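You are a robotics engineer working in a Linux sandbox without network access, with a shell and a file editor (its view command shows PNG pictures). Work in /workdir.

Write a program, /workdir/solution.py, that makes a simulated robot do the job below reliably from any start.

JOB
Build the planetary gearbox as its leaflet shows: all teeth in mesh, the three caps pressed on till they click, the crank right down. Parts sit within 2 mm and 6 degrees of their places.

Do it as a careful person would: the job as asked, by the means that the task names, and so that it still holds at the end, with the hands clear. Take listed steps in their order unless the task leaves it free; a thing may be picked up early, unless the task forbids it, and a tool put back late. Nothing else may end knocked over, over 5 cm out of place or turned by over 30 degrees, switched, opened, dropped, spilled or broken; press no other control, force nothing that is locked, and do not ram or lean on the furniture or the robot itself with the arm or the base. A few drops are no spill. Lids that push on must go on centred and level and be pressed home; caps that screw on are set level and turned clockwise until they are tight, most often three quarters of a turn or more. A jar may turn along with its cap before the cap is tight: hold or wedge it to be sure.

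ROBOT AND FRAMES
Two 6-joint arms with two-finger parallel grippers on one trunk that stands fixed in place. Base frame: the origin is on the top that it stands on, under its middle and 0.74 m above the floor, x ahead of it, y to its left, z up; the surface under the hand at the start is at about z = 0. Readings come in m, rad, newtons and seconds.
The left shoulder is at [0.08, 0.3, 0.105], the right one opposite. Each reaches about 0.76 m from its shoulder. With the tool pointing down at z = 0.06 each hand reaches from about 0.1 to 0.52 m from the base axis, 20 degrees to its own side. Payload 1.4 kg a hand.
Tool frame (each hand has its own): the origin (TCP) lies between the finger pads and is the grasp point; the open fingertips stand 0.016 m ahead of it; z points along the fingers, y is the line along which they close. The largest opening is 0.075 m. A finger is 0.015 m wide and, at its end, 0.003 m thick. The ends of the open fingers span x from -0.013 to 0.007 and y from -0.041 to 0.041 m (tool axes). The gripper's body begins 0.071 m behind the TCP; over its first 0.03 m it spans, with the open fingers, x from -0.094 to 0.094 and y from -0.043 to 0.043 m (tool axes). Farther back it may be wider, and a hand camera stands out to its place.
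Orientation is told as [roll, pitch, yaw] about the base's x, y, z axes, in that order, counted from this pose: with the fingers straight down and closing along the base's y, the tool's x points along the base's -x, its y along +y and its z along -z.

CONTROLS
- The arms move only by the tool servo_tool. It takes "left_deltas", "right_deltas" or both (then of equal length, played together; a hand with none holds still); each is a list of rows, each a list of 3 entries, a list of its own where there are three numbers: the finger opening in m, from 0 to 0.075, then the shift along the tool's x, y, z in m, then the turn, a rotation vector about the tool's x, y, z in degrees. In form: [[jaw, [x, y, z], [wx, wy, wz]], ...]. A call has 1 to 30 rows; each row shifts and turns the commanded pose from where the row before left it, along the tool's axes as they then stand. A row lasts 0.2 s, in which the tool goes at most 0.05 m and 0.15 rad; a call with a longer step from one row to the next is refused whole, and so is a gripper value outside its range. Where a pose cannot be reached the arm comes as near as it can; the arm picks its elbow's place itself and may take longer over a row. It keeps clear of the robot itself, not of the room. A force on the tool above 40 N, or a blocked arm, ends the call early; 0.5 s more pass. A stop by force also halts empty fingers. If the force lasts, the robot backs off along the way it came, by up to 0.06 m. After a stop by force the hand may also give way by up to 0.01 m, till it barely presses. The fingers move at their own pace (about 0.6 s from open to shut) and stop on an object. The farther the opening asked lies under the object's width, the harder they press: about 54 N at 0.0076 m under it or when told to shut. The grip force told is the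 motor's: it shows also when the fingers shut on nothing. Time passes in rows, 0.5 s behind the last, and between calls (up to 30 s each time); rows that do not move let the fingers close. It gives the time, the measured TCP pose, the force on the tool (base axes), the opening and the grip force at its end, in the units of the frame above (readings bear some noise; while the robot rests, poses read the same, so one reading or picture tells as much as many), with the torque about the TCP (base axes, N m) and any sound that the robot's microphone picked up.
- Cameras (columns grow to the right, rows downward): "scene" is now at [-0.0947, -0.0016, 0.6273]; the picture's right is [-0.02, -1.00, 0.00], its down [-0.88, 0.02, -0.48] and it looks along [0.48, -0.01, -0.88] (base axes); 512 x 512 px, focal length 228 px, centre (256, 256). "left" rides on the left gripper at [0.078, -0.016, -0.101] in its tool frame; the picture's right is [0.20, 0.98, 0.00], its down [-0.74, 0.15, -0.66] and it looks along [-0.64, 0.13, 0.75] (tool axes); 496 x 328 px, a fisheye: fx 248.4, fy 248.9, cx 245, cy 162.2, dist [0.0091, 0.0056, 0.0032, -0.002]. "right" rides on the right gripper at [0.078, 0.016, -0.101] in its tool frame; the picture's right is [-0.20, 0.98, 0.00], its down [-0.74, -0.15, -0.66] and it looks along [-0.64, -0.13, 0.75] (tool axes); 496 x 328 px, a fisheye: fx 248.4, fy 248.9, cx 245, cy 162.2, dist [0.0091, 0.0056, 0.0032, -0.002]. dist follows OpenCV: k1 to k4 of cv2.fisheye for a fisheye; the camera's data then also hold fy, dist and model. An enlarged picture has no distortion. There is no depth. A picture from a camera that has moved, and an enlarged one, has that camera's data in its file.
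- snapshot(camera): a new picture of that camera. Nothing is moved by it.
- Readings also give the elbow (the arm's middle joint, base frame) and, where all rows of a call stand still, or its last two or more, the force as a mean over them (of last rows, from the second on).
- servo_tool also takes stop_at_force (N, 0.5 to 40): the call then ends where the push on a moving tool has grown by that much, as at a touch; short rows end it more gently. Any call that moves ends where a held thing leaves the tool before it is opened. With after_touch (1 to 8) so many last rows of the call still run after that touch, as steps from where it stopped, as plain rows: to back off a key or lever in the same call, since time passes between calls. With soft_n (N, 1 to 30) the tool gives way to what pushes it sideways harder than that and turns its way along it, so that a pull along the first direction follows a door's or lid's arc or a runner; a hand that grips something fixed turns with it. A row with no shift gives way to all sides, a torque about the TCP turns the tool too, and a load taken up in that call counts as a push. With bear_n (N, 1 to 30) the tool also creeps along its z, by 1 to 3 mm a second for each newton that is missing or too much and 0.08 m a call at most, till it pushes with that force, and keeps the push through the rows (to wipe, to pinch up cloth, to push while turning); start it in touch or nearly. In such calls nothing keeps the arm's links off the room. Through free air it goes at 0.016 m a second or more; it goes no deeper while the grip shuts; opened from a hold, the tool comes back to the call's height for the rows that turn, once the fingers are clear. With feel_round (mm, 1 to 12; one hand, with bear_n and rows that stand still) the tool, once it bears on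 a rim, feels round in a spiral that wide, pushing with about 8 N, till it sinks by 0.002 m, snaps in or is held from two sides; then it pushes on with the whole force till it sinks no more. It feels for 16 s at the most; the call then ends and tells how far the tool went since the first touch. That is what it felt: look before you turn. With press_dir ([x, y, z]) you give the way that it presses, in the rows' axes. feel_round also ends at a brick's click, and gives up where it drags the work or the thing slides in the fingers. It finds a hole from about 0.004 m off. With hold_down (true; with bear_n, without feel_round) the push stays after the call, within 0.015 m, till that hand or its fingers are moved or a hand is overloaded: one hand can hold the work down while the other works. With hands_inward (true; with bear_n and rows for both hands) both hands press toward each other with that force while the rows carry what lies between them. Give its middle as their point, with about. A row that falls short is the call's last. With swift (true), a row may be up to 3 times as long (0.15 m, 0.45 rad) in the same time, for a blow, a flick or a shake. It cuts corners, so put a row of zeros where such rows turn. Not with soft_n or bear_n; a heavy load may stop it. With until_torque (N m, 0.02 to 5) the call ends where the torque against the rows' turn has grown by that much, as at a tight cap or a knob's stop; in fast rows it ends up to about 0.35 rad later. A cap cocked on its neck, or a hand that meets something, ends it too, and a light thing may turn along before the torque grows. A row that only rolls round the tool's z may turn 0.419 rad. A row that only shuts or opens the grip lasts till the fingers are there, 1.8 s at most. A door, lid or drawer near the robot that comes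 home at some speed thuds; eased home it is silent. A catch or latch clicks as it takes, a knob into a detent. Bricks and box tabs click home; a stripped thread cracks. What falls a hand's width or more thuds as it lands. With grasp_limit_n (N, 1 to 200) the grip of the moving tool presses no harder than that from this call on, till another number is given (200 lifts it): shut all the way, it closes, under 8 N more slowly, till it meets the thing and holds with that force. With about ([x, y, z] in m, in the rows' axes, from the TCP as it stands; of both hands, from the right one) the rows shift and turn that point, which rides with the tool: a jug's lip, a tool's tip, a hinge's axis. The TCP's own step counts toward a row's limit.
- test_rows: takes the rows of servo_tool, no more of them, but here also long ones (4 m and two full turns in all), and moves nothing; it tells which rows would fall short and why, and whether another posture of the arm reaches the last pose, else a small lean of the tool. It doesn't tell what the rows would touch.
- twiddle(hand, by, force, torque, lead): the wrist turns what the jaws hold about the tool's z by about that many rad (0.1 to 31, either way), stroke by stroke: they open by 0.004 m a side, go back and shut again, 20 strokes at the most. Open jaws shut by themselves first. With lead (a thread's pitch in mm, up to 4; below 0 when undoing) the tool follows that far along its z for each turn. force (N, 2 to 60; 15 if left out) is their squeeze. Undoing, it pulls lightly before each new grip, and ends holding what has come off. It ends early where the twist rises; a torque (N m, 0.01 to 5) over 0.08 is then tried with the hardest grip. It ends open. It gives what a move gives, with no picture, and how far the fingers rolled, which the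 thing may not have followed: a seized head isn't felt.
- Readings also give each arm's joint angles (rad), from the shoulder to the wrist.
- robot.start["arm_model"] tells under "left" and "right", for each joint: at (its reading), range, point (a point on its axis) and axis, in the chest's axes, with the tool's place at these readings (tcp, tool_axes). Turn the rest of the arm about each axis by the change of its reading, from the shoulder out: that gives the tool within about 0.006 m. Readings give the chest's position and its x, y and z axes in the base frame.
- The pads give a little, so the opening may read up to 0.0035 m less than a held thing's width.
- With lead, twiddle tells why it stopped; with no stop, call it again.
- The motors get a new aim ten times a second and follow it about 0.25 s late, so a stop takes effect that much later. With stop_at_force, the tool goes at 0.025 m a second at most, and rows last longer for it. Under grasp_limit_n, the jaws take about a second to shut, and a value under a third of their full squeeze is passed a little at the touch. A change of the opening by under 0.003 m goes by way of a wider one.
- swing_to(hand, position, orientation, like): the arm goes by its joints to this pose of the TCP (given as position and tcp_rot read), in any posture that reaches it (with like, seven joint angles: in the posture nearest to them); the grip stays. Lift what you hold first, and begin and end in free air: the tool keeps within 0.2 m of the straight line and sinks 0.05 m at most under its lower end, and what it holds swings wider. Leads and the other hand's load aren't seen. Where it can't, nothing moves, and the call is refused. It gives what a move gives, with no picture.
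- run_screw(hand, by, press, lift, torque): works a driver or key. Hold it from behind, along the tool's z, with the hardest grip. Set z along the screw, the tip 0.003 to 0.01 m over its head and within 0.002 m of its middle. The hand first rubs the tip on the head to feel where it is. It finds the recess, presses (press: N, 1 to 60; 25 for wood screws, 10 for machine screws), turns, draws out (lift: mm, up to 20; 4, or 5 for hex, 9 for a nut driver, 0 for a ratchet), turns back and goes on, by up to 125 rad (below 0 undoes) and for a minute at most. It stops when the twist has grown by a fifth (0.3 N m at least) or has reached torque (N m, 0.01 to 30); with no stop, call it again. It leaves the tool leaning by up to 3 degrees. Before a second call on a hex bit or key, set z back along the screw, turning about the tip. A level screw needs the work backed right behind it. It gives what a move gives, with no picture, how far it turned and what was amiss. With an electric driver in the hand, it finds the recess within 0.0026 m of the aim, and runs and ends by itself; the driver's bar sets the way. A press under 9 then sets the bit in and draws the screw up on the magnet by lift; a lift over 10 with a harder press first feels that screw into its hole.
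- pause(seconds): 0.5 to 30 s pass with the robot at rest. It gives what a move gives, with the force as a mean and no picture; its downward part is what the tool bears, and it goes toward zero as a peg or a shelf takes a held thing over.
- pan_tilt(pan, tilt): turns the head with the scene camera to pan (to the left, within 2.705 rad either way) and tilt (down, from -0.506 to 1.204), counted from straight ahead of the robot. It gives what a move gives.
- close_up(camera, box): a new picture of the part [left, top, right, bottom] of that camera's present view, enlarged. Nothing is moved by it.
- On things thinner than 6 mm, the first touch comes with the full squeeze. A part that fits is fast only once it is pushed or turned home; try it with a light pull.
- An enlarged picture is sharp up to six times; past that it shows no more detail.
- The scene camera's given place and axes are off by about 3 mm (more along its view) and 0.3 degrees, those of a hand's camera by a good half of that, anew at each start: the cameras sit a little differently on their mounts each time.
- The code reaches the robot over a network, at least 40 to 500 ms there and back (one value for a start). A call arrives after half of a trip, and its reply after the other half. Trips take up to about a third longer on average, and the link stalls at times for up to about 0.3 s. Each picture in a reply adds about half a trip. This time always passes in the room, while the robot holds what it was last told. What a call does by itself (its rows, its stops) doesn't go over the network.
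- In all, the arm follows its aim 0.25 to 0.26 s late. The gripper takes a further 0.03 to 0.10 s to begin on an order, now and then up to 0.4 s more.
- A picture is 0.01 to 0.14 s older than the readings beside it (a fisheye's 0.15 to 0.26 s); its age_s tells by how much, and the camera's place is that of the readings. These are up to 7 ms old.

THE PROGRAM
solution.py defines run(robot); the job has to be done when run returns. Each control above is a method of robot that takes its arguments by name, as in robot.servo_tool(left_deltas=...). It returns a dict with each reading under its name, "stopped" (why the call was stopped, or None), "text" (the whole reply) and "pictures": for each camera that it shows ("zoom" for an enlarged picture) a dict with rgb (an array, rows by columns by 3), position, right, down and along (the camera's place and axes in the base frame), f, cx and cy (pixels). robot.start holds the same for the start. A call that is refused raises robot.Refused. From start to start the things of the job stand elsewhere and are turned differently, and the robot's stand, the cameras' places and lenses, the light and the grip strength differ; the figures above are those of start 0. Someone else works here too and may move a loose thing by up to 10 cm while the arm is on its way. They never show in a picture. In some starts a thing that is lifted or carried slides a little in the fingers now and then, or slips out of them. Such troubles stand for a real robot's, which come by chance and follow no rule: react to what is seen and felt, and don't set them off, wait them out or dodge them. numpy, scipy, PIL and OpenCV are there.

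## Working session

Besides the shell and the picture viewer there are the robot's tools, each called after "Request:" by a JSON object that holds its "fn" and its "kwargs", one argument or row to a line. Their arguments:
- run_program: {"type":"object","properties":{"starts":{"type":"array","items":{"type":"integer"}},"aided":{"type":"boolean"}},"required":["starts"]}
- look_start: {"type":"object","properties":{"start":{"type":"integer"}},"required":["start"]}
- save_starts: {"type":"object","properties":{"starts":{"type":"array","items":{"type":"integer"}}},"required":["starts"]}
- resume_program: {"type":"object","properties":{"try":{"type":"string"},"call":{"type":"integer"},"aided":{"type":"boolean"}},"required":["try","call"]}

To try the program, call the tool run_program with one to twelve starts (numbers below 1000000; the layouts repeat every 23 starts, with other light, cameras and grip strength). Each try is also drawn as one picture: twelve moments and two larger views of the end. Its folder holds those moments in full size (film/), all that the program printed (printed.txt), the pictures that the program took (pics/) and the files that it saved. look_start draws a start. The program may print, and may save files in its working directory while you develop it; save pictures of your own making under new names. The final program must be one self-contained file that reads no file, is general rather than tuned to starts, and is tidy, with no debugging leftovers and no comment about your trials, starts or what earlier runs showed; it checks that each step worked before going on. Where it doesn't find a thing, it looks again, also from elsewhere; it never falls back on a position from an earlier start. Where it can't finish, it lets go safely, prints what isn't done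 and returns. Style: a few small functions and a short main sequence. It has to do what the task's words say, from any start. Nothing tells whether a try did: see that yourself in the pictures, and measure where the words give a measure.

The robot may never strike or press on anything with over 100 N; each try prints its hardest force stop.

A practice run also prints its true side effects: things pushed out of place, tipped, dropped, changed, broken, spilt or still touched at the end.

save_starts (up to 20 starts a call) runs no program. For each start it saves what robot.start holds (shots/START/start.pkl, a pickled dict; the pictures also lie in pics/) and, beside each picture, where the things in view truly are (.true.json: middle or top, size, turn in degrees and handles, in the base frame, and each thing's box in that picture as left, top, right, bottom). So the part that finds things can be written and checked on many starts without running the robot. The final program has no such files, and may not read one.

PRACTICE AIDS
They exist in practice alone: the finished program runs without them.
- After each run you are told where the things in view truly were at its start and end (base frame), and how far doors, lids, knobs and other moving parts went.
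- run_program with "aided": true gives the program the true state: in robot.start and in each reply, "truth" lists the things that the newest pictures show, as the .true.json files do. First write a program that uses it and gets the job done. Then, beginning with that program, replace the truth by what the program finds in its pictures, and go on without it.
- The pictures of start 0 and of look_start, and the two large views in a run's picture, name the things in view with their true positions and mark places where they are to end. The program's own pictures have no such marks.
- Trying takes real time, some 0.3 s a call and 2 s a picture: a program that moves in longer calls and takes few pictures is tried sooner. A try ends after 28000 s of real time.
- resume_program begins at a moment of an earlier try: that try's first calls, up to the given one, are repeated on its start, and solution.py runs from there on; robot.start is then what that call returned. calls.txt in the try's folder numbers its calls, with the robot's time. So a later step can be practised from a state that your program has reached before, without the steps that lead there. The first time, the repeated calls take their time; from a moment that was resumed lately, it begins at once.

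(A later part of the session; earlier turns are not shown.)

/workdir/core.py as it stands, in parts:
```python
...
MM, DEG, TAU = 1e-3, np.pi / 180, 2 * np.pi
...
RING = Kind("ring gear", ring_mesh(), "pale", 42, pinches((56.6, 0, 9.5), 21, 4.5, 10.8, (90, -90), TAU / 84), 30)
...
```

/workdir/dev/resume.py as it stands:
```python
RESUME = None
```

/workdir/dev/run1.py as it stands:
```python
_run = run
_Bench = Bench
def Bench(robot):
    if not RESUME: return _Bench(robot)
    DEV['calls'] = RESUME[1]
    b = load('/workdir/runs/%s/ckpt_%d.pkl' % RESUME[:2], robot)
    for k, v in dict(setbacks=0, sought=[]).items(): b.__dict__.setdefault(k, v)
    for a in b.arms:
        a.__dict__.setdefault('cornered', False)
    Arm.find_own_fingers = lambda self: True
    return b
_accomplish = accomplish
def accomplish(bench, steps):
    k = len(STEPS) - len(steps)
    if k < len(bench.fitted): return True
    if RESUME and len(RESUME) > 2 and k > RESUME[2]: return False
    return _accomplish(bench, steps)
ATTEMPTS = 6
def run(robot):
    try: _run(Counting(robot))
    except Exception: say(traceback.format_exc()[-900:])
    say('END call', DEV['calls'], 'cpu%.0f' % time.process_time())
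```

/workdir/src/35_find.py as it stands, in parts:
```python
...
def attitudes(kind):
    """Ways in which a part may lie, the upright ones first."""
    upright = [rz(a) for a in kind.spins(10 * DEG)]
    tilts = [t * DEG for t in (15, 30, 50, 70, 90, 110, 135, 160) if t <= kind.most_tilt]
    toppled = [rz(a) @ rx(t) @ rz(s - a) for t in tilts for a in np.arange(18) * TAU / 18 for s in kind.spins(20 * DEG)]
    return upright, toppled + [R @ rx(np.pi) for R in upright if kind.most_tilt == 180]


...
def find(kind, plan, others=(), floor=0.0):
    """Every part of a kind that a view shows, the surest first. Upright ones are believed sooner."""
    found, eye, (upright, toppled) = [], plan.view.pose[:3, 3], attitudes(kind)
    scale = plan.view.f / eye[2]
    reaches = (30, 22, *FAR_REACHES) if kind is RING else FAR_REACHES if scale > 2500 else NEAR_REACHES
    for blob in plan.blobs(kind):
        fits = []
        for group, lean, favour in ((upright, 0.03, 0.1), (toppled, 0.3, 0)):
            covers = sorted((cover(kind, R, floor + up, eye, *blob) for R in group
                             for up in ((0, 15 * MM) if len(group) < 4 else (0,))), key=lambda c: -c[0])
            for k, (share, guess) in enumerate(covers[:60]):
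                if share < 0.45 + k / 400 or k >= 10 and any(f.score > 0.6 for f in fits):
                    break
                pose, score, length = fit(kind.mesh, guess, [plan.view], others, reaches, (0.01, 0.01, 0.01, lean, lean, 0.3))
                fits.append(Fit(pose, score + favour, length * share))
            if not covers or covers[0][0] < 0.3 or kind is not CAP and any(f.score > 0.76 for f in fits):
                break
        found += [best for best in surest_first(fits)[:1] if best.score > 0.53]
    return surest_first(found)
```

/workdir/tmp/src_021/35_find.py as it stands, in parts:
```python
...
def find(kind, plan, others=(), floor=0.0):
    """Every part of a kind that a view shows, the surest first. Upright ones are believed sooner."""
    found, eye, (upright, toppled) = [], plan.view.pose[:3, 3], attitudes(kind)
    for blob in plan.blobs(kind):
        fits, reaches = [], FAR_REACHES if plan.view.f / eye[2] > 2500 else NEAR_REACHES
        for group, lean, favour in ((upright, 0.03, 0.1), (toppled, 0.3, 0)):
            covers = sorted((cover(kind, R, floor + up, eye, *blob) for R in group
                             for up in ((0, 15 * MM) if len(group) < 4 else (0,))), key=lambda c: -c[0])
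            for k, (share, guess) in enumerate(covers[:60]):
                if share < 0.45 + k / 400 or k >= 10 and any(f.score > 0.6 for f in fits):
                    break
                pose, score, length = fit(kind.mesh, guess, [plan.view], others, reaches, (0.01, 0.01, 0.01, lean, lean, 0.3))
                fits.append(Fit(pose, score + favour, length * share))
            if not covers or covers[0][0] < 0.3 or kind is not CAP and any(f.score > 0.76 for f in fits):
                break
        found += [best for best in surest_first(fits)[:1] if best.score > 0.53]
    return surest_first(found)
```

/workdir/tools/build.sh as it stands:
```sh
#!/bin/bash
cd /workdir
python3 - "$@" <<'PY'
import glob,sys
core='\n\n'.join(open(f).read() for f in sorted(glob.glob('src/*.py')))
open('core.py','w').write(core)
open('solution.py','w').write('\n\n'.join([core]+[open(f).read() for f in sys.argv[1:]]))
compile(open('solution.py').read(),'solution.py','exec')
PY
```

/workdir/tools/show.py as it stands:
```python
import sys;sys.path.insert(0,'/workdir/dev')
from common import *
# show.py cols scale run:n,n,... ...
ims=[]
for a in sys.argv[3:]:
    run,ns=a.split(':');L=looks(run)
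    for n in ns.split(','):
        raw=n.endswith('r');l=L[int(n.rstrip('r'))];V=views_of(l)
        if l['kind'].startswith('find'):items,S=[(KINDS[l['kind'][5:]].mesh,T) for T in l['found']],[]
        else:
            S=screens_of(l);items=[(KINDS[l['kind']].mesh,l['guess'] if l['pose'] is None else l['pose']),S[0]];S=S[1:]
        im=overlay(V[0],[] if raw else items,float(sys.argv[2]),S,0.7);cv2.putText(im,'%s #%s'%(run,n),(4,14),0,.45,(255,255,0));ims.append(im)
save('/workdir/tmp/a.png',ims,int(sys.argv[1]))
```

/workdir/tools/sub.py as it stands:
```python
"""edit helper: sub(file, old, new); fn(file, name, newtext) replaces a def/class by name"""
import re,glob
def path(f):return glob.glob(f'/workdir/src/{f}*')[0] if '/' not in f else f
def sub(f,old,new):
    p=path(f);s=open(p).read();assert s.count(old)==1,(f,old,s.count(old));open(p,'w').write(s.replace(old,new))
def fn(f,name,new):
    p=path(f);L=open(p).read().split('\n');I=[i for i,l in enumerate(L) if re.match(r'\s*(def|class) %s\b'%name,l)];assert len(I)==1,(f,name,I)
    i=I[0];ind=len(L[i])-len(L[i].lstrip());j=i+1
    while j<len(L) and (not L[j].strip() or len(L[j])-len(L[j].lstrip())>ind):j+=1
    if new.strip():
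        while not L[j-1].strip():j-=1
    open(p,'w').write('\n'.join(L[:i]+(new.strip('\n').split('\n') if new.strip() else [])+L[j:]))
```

```bash
cd /workdir && cp tmp/35_find.bak src/35_find.py && export OMP_NUM_THREADS=1 OPENBLAS_NUM_THREADS=1 && python - <<'E'
import sys;sys.path.insert(0,'tools')
from sub import *
sub('35','FAR_REACHES if plan.view.f / eye[2] > 2500 else','FAR_REACHES if plan.view.f / eye[2] > 2500 or kind is RING else')
sub('35','((0, 15 * MM) if len(group) < 4 else (0,))','((0, 0.015, -0.015) if len(group) < 4 or kind is RING else (0,))')
E
tools/build.sh; python dev/t17.py ring
python - <<'E'
import sys;sys.path.insert(0,'tools')
from sub import *
sub('35','(15, 30, 50, 70,','(8, 17, 30, 50, 70,')
E
tools/build.sh; python dev/t17.py ring
python - <<'E'
import sys;sys.path.insert(0,'tools')
from sub import *
sub('35',' or kind is RING else NEAR',' else NEAR')
E
tools/build.sh; python dev/t17.py
```

```text
ring gear 48 ok 48 wrong 0 t0.7 []
ring gear 48 ok 48 wrong 0 t0.8 []
bearing 52 ok 46 wrong 6 t0.4 [('210', 1, '2/5'), ('219', 1, '0/5'), ('219', 1, '2/10'), ('230', 1, '2/5'), ('2326', 2, '2/5'), ('239', 1, '2/5')]
ring gear 48 ok 48 wrong 0 t0.8 []
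planet gear 46 ok 46 wrong 0 t0.4 []
sun gear 64 ok 62 wrong 1 t0.8 [('210', 119, '0/3'), ('2327', 111)]
carrier 42 ok 41 wrong 0 t0.8 [('230', 127)]
cap 42 ok 42 wrong 0 t0.8 []
crank 52 ok 47 wrong 4 t1.4 [('212', 249, '3/3'), ('212', 265, '1/3'), ('212', 265, '2/4'), ('217', 239), ('2331', 202, '2/5')]
```

```bash
cd /workdir && export OMP_NUM_THREADS=1 OPENBLAS_NUM_THREADS=1 && python - <<'E'
import sys;sys.path.insert(0,'tools')
from sub import *
sub('35','if len(group) < 4 or kind is RING else','if len(group) < 4 else')
E
tools/build.sh; python dev/t17.py ring; cat dev/t5.py | head -40; awk '/^10 crank/{f=1} f' runs/023_start52/dev.txt | cut -c1-150
```

```text
ring gear 48 ok 41 wrong 0 t0.5 [('211', 21), ('2111', 23), ('213', 20), ('214', 17), ('217', 24), ('230', 23), ('231', 27)]
from common import *
for run in sys.argv[1:]:
    s=int(run.split('start')[1]);b=Bench(Fake(s));t0=time.time()
    P=Plan(panoramas(run)[0]);b.read(P,[st.kind for st in STEPS]);print(run,len(b.loose),[(p.kind.name,int(tilt(p.pose)/DEG)) for p in b.loose if p.floor is None],'%.0fs'%(time.time()-t0))
    o=[];t0=time.time()
    for st in STEPS:
        part=[p for p in b.loose if p.kind is st.kind][0]
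        for k in range(3):
            m=best_move(b,part,st);d=bool(norm(m.goal[:2,3]-b.base.pose[:2,3])>.05)
            a=m.arm;o.append('%s%s %s c%.0f l%.0f'%('>'*d,st.kind.name[:3],a.side[0],m.cost,180-tilt(m.grasp.pose)/DEG)+(' t%.0f @%s'%(tilt(m.goal)/DEG,m.goal[:2,3]) if d else ''))
            part.pose=m.goal
            if not d:break
        b.loose.remove(part);b.fitted.append(part)
    print('  ','|'.join(o),'%.0fs'%(time.time()-t0))
10 crank call 672 t827 cpu66
   find #225 crank ['480.6 -353.2 -1.4 t1 s0.90']
  take right 479.4 -352.7 -0.4 tilt 0 lean 10 off -0.7 0.1 -0.4 -2.2 1.8 -0.2 bias 4.9 -1.9 -0.9 0.5 -1.9 -4.9
   reach #226 [-7.2 -0.3 -34.0 | 0.2 -0.4 -0.1] F -0.6 0.2 0.5 g37.9 s 0.74 0.72
   reach #227 [-0.5 0.8 0.2 | 0.2 -0.1 -0.0] F 0.1 0.4 1.1 g37.9 s 0.68 0.72
   aim #232 [-1.4 0.9 9.9 | 0.2 -0.1 0.5] F 1.1 0.3 0.0 g24.0 s 0.56 0.87
   aim #234 [-0.7 0.8 4.8 | 0.0 -0.3 0.4] F 0.2 0.1 0.2 g24.0 s 0.57 0.85
   aim #236 [0.9 -1.4 4.8 | -0.1 -0.8 0.3] F 0.5 -0.7 -0.6 g24.0 s 0.57 0.88
   aim #238 [0.7 -1.4 5.0 | 0.1 -0.6 0.2] F 0.1 0.7 -0.7 g24.0 s 0.57 0.86
   aim #240 [1.6 -1.0 3.6 | 0.2 -1.6 0.2] F -0.1 0.4 0.4 g24.0 s 0.72 0.86
   aim #242 [-0.2 -1.0 3.5 | 0.3 0.0 -0.0] F -0.9 -0.6 -1.3 g24.0 s 0.62 0.86
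   aim #244 [0.7 -1.0 3.9 | 0.5 0.0 0.0] F -1.1 -0.4 -0.1 g24.0 s 0.59 0.89
   dip #246 [1.6 -1.3 -0.1 | 0.0 0.5 0.0] F -0.6 0.2 3.3 g24.0 s 0.71 0.90
   bear #246 [0.0 0.0 0.0 | 0.0 0.0 0.0] F -1.8 0.3 4.9 g24.0 s 0.71 0.90
   dip #248 [0.4 -0.8 1.6 | 0.6 2.0 -1.5] F -1.2 -0.1 0.4 g24.0 s 0.57 0.88
   aim #250 [1.2 -1.0 5.2 | 0.9 0.9 -1.6] F 0.8 -0.1 -1.2 g24.0 s 0.57 0.78
   aim #252 [3.7 -0.9 4.6 | 1.4 0.0 0.3] F 0.1 0.1 -0.1 g24.0 s 0.59 0.88
   aim #254 [-0.6 -2.0 4.3 | 0.0 0.5 -0.1] F 2.1 -0.2 -0.3 g24.0 s 0.57 0.84
   aim #256 [0.7 -0.5 4.3 | 0.5 0.1 0.0] F 0.1 -0.1 -0.2 g24.0 s 0.57 0.87
   dip #258 [0.6 -1.0 1.5 | 0.5 1.2 0.0] F -1.7 0.5 5.3 g24.0 s 0.57 0.86
   bear #258 [0.0 0.0 0.0 | 0.0 0.0 0.0] F -1.2 -0.5 6.0 g24.0 s 0.57 0.86
   dip #260 [0.0 -0.9 2.0 | 0.7 1.7 -2.1] F -0.1 -0.4 0.0 g24.0 s 0.58 0.77
   aim #262 [0.6 -0.7 6.3 | 1.0 0.5 -2.0] F 1.0 0.3 0.3 g24.0 s 0.57 0.79
   aim #264 [1.6 -0.5 6.0 | 1.3 -0.2 0.2] F -0.2 0.8 -0.7 g24.0 s 0.56 0.88
   aim #266 [0.2 0.4 5.7 | 1.4 0.3 0.2] F 0.0 -0.5 -0.2 g24.0 s 0.57 0.86
   dip #268 [-1.3 -0.8 -4.3 | 1.1 2.8 -0.0] F -1.0 0.6 -0.1 g24.0 s 0.58 0.71
   lower #270 [-1.1 -0.0 2.0 | 0.2 0.8 -0.3] F 2.1 -0.2 3.1 g24.0 s 0.58 0.83
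   bear #270 [0.0 0.0 0.0 | 0.0 0.0 0.0] F -1.4 0.2 5.8 g24.0 s 0.58 0.83
   lower #272 [-0.9 0.3 2.1 | -0.1 0.3 -0.4] F 0.4 -0.7 3.4 g24.0 s 0.61 0.83
   bear #272 [0.0 0.0 0.0 | 0.0 0.0 0.0] F -0.3 -0.8 7.8 g24.0 s 0.61 0.83
   lower #274 [-0.7 0.2 2.0 | 0.1 0.2 0.0] F -0.2 -0.3 6.0 g24.0 s 0.62 0.84
   bear #274 [0.0 0.0 0.0 | 0.0 0.0 0.0] F 0.2 0.4 6.7 g24.0 s 0.62 0.84
   sits #276 [0.0 -0.2 1.0 | 0.2 3.8 1.3] F 0.2 0.5 -1.2 g74.9 s 0.79 0.90
END call 806 cpu95
```

```bash
cd /workdir && python - <<'E'
import sys;sys.path.insert(0,'tools')
from sub import *
sub('35','if len(group) < 4 else','if len(group) < 4 or kind is RING else')
E
tools/build.sh; python tools/show.py 4 0.8 023_start52:237,239,237r,273,227,276,276r 023_start10:292; awk '/^10 crank/{f=1} f' runs/023_start10/dev.txt | cut -c1-150;  awk '/^10 crank/{f=1} f' runs/023_start9/dev.txt | cut -c1-150
```

```text
10 crank call 732 t1096 cpu100
   find #240 crank ['384.3 -71.4 -2.5 t1 s0.95']
  take right 384.3 -71.4 -2.5 tilt 1 lean 0 off 0.6 1.1 -0.7 1.8 -1.6 1.1 bias 1.1 0.9 -5.8 8.1 -0.9 0.7
   reach #241 [3.1 -1.9 -35.9 | 0.0 0.3 0.0] F -0.8 -1.2 -0.3 g37.8 s 0.77 0.71
   reach #242 [-0.0 -0.9 -37.1 | 0.0 0.0 0.0] F 0.8 0.5 1.3 g37.8 s 0.77 0.71
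   reach #243 [0.1 -0.5 1.1 | 0.2 0.1 0.0] F 2.1 1.3 -0.8 g37.8 s 0.73 0.71
   aim #248 [-0.2 -1.3 5.8 | 0.2 0.3 -0.0] F 2.0 1.4 1.1 g24.0 s 0.71 0.83
   aim #250 [1.4 0.4 6.2 | 0.6 -0.0 -0.0] F -0.4 -1.1 0.0 g24.0 s 0.72 0.85
   aim #252 [1.8 0.5 6.8 | 0.6 -0.1 -0.0] F 1.3 1.0 -0.4 g24.0 s 0.72 0.86
   aim #254 [-0.0 0.4 6.3 | 0.5 0.3 -0.0] F -0.5 -1.0 1.0 g24.0 s 0.72 0.82
   dip #256 [-1.4 0.4 0.3 | 0.4 1.6 0.0] F -0.9 -2.4 1.3 g24.0 s 0.72 0.81
   bear #256 [0.0 0.0 0.0 | 0.0 0.0 0.0] F 1.2 0.8 3.4 g24.0 s 0.72 0.81
   dip #258 [0.5 0.4 0.3 | -0.0 1.3 -1.6] F -0.9 -0.6 -1.1 g24.0 s 0.72 0.84
   aim #260 [0.6 0.4 0.6 | -0.1 1.2 -1.6] F 0.1 -0.1 -0.9 g24.0 s 0.72 0.85
   aim #262 [-1.0 -1.0 2.9 | -0.2 0.8 -0.5] F 1.0 2.2 0.4 g24.0 s 0.72 0.82
   aim #264 [0.9 0.1 4.2 | 0.2 0.3 -0.5] F -0.4 0.1 -1.0 g24.0 s 0.72 0.85
   dip #266 [0.8 0.3 -1.3 | 0.1 1.1 -0.5] F -0.7 0.4 0.3 g24.0 s 0.72 0.84
   bear #266 [0.0 0.0 0.0 | 0.0 0.0 0.0] F -1.4 -2.0 -0.5 g24.0 s 0.72 0.84
   dip #268 [1.0 -0.6 -10.8 | -0.8 1.7 -2.0] F 0.6 -0.2 -0.6 g24.0 s 0.70 0.79
   lower #270 [-0.2 -0.7 0.4 | 0.0 0.3 -0.4] F 1.6 2.6 1.5 g24.0 s 0.75 0.84
   bear #270 [0.0 0.0 0.0 | 0.0 0.0 0.0] F 2.1 2.8 10.3 g24.0 s 0.75 0.84
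   sits #272 [-0.6 -0.4 0.9 | 0.3 3.8 0.7] F -0.6 -2.7 -0.2 g75.0 s 0.79 0.87
END call 830 cpu108
10 crank call 643 t810 cpu62
   find #214 crank ['351.2 -177.6 -4.8 t1 s0.83']
  take right 349.6 -177.5 -1.1 tilt 1 lean 0 off -1.3 -0.5 1.0 -2.7 3.4 -0.6 bias -2.3 -1.2 5.4 -7.3 3.2 5.2
   reach #215 [-1.1 -1.1 -36.9 | 0.4 -0.3 0.1] F 0.3 0.6 1.2 g38.0 s 0.68 0.74
   reach #216 [-1.7 -0.2 0.3 | -0.1 -0.3 -0.0] F 0.0 -0.2 -1.5 g38.0 s 0.72 0.74
   reach #217 [-0.3 -0.7 0.2 | 0.1 -0.0 0.1] F -0.2 -0.5 -1.7 g38.0 s 0.74 0.74
   call 664 t839 {'stopped': 'stopped in row 7 (right hand): the held thing left the tool; the commanded pose is now the measured one', 'stopped in ro
TROUBLE the right arm stopped: stopped in row 7 (right hand): the held thing left the tool; the commanded pose is now the measured one #217 call 664 p
  survey call 677 ['base 147 -128 t0', 'cran 350 -177 t0']
10 crank call 677 t848 cpu68
   find #218 crank ['382.0 -178.1 -0.7 t1 s0.81']
  take right 382.0 -178.1 -0.7 tilt 1 lean 0 off -1.3 -0.5 1.0 -2.7 3.4 -0.6 bias -0.5 -0.1 0.5 -0.0 -0.1 0.5
   reach #219 [-0.0 0.5 -36.8 | 0.7 -0.4 -0.1] F -0.1 0.8 0.8 g37.7 s 0.74 0.74
   reach #220 [-0.6 -1.6 0.1 | 0.4 0.2 0.2] F -0.1 -0.3 0.8 g37.7 s 0.73 0.74
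   reach #221 [0.4 -1.3 0.9 | 0.3 0.4 -0.1] F 1.5 0.4 0.5 g37.7 s 0.73 0.74
   reach #222 [0.3 -0.5 0.2 | 0.1 0.2 0.2] F -0.8 -0.5 0.1 g37.7 s 0.73 0.74
   aim #227 [1.2 -1.1 9.4 | -0.1 -0.6 0.2] F 0.5 0.6 -0.3 g23.9 s 0.67 0.88
   aim #229 [0.2 -0.5 4.3 | -0.3 -0.1 0.1] F -0.1 0.2 1.1 g23.9 s 0.63 0.85
   aim #231 [-0.8 0.7 4.0 | -0.5 0.4 0.1] F 0.1 -0.1 -0.1 g23.9 s 0.65 0.87
   dip #233 [-0.1 0.6 -0.9 | -0.7 -1.2 0.1] F -0.7 -0.3 3.8 g23.9 s 0.63 0.88
   bear #233 [0.0 0.0 0.0 | 0.0 0.0 0.0] F 0.0 1.0 6.6 g23.9 s 0.63 0.88
   dip #235 [-0.2 0.9 -0.8 | -0.3 -1.2 -1.7] F 0.0 0.7 2.5 g23.9 s 0.63 0.86
   aim #237 [-0.7 1.4 2.1 | -0.0 -0.4 -1.8] F 0.0 0.3 0.2 g23.9 s 0.66 0.84
   aim #239 [-1.0 0.9 1.9 | -0.8 -0.0 -0.2] F -0.3 0.7 -0.3 g23.9 s 0.64 0.86
   aim #241 [-0.5 -0.0 1.9 | -0.9 -0.1 -0.2] F 0.6 -0.1 -0.4 g23.9 s 0.64 0.87
   dip #243 [0.2 0.2 -1.0 | -1.4 -1.2 -0.2] F -0.4 -1.3 3.7 g23.9 s 0.64 0.89
   bear #243 [0.0 0.0 0.0 | 0.0 0.0 0.0] F -0.4 1.4 5.1 g23.9 s 0.64 0.89
   dip #245 [-0.0 0.8 -1.1 | -1.1 -1.2 -1.7] F 0.1 -0.9 1.2 g23.9 s 0.61 0.87
   aim #247 [-0.9 1.8 3.1 | -0.6 -0.0 -1.7] F -0.6 0.7 0.2 g23.9 s 0.65 0.85
   aim #249 [-0.5 0.4 2.9 | -1.3 -0.1 -0.1] F 0.0 0.9 0.4 g23.9 s 0.64 0.86
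   dip #251 [0.5 0.0 -1.1 | -1.8 -1.3 -0.2] F 0.5 -0.4 2.8 g23.9 s 0.65 0.86
   bear #251 [0.0 0.0 0.0 | 0.0 0.0 0.0] F -0.3 0.3 1.5 g23.9 s 0.65 0.86
   dip #253 [-2.3 1.9 -4.0 | -1.4 -0.7 -1.7] F -1.0 0.1 0.1 g23.9 s 0.63 0.86
   lower #255 [-0.4 1.0 0.9 | -0.1 0.5 0.6] F 0.1 2.4 1.8 g23.9 s 0.69 0.85
   bear #255 [0.0 0.0 0.0 | 0.0 0.0 0.0] F -0.8 0.1 7.6 g23.9 s 0.69 0.85
   sits #257 [0.8 0.2 0.8 | 0.6 2.1 -19.5] F -0.5 -0.2 -0.9 g74.9 s 0.62 0.85
END call 786 cpu79Traceback (most recent call last):
  File "/workdir/tools/show.py", line 8, in <module>
    raw=n.endswith('r');l=L[int(n.rstrip('r'))];V=views_of(l)
                          ~^^^^^^^^^^^^^^^^^^^^
KeyError: 292
```

View /workdir/tmp/a.png

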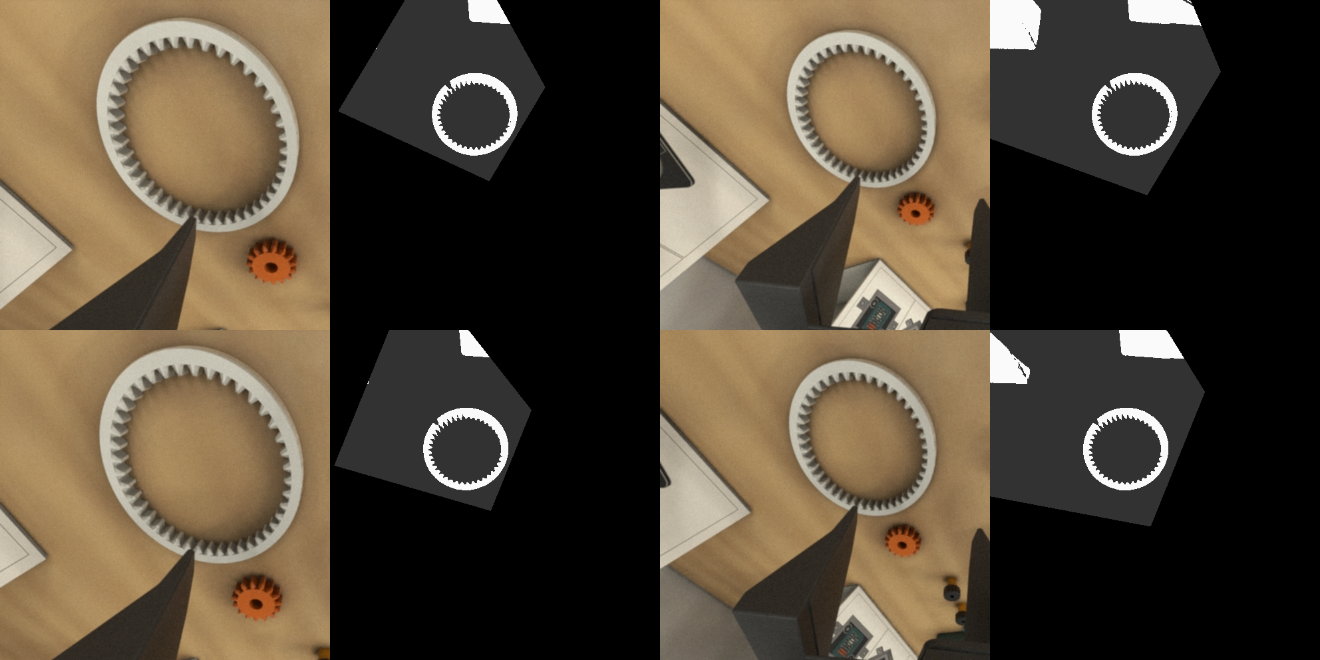

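```bash
cd /workdir && python tools/show.py 3 1.1 023_start52:237,239,237r 023_start9:242,254,257
```

```text
(no output)
```

View /workdir/tmp/a.png

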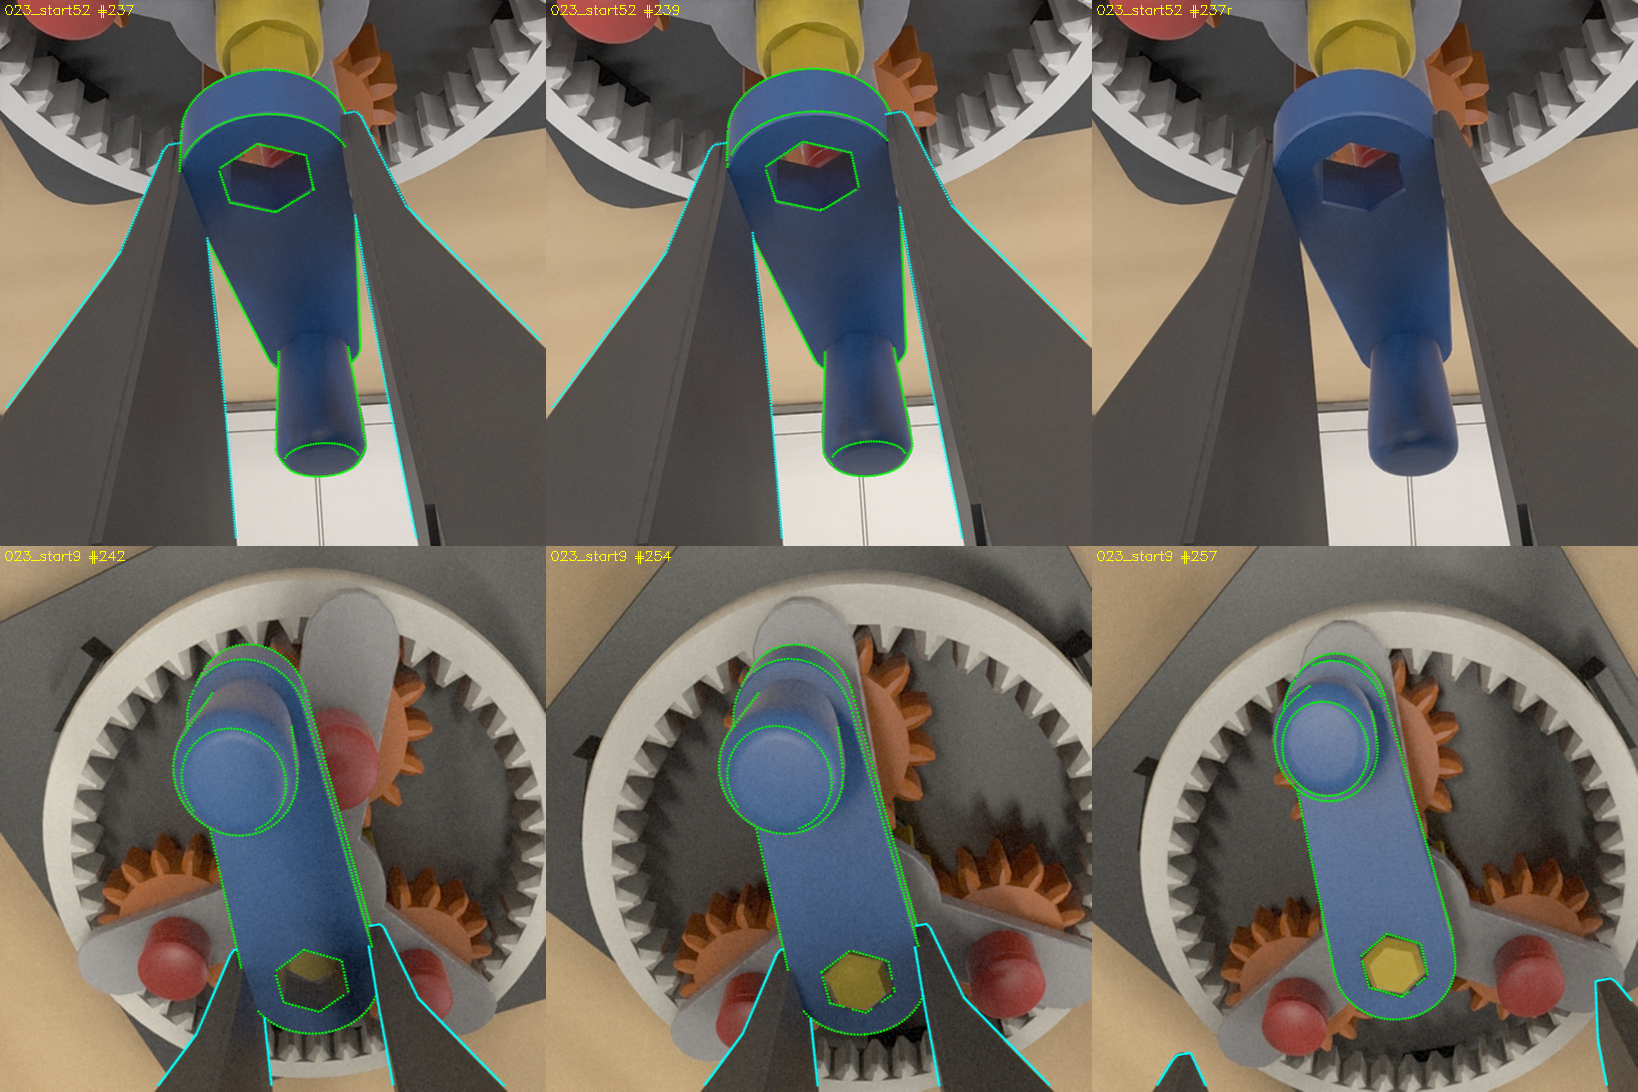

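```bash
cd /workdir && export OMP_NUM_THREADS=1 && tools/build.sh dev/log.py dev/resume.py dev/run1.py && python dev/t5.py 023_start10 023_start9 023_start27
```

```text
023_start10 11 [('sun gear', 108)] 13s
   bea r c0 l0|rin l c0 l0|pla l c0 l0|pla l c1 l0|pla l c0 l0|>sun r c14 l80 t30 @[ 0.23 -0.11]|sun r c1 l10|car r c1 l0|cap r c1 l0|cap l c0 l0|cap l c2 l20|cra r c1 l0 5s
023_start9 11 [] 13s
   bea r c3 l10|rin l c0 l0|pla l c0 l0|pla l c1 l0|pla r c9 l10|sun r c0 l0|car r c1 l0|cap r c1 l10|cap r c0 l0|cap r c2 l10|cra r c0 l0 3s
023_start27 11 [('sun gear', 107)] 10s
   bea r c0 l0|rin r c0 l0|pla r c1 l0|pla r c0 l0|pla r c8 l10|>sun r c5 l110 t108 @[ 0.31 -0.14]|>sun l c8 l70 t28 @[ 0.19 -0.04]|sun r c1 l10|car r c1 l0|cap r c1 l0|cap r c1 l0|cap r c1 l0|cra r c0 l0 10s
```

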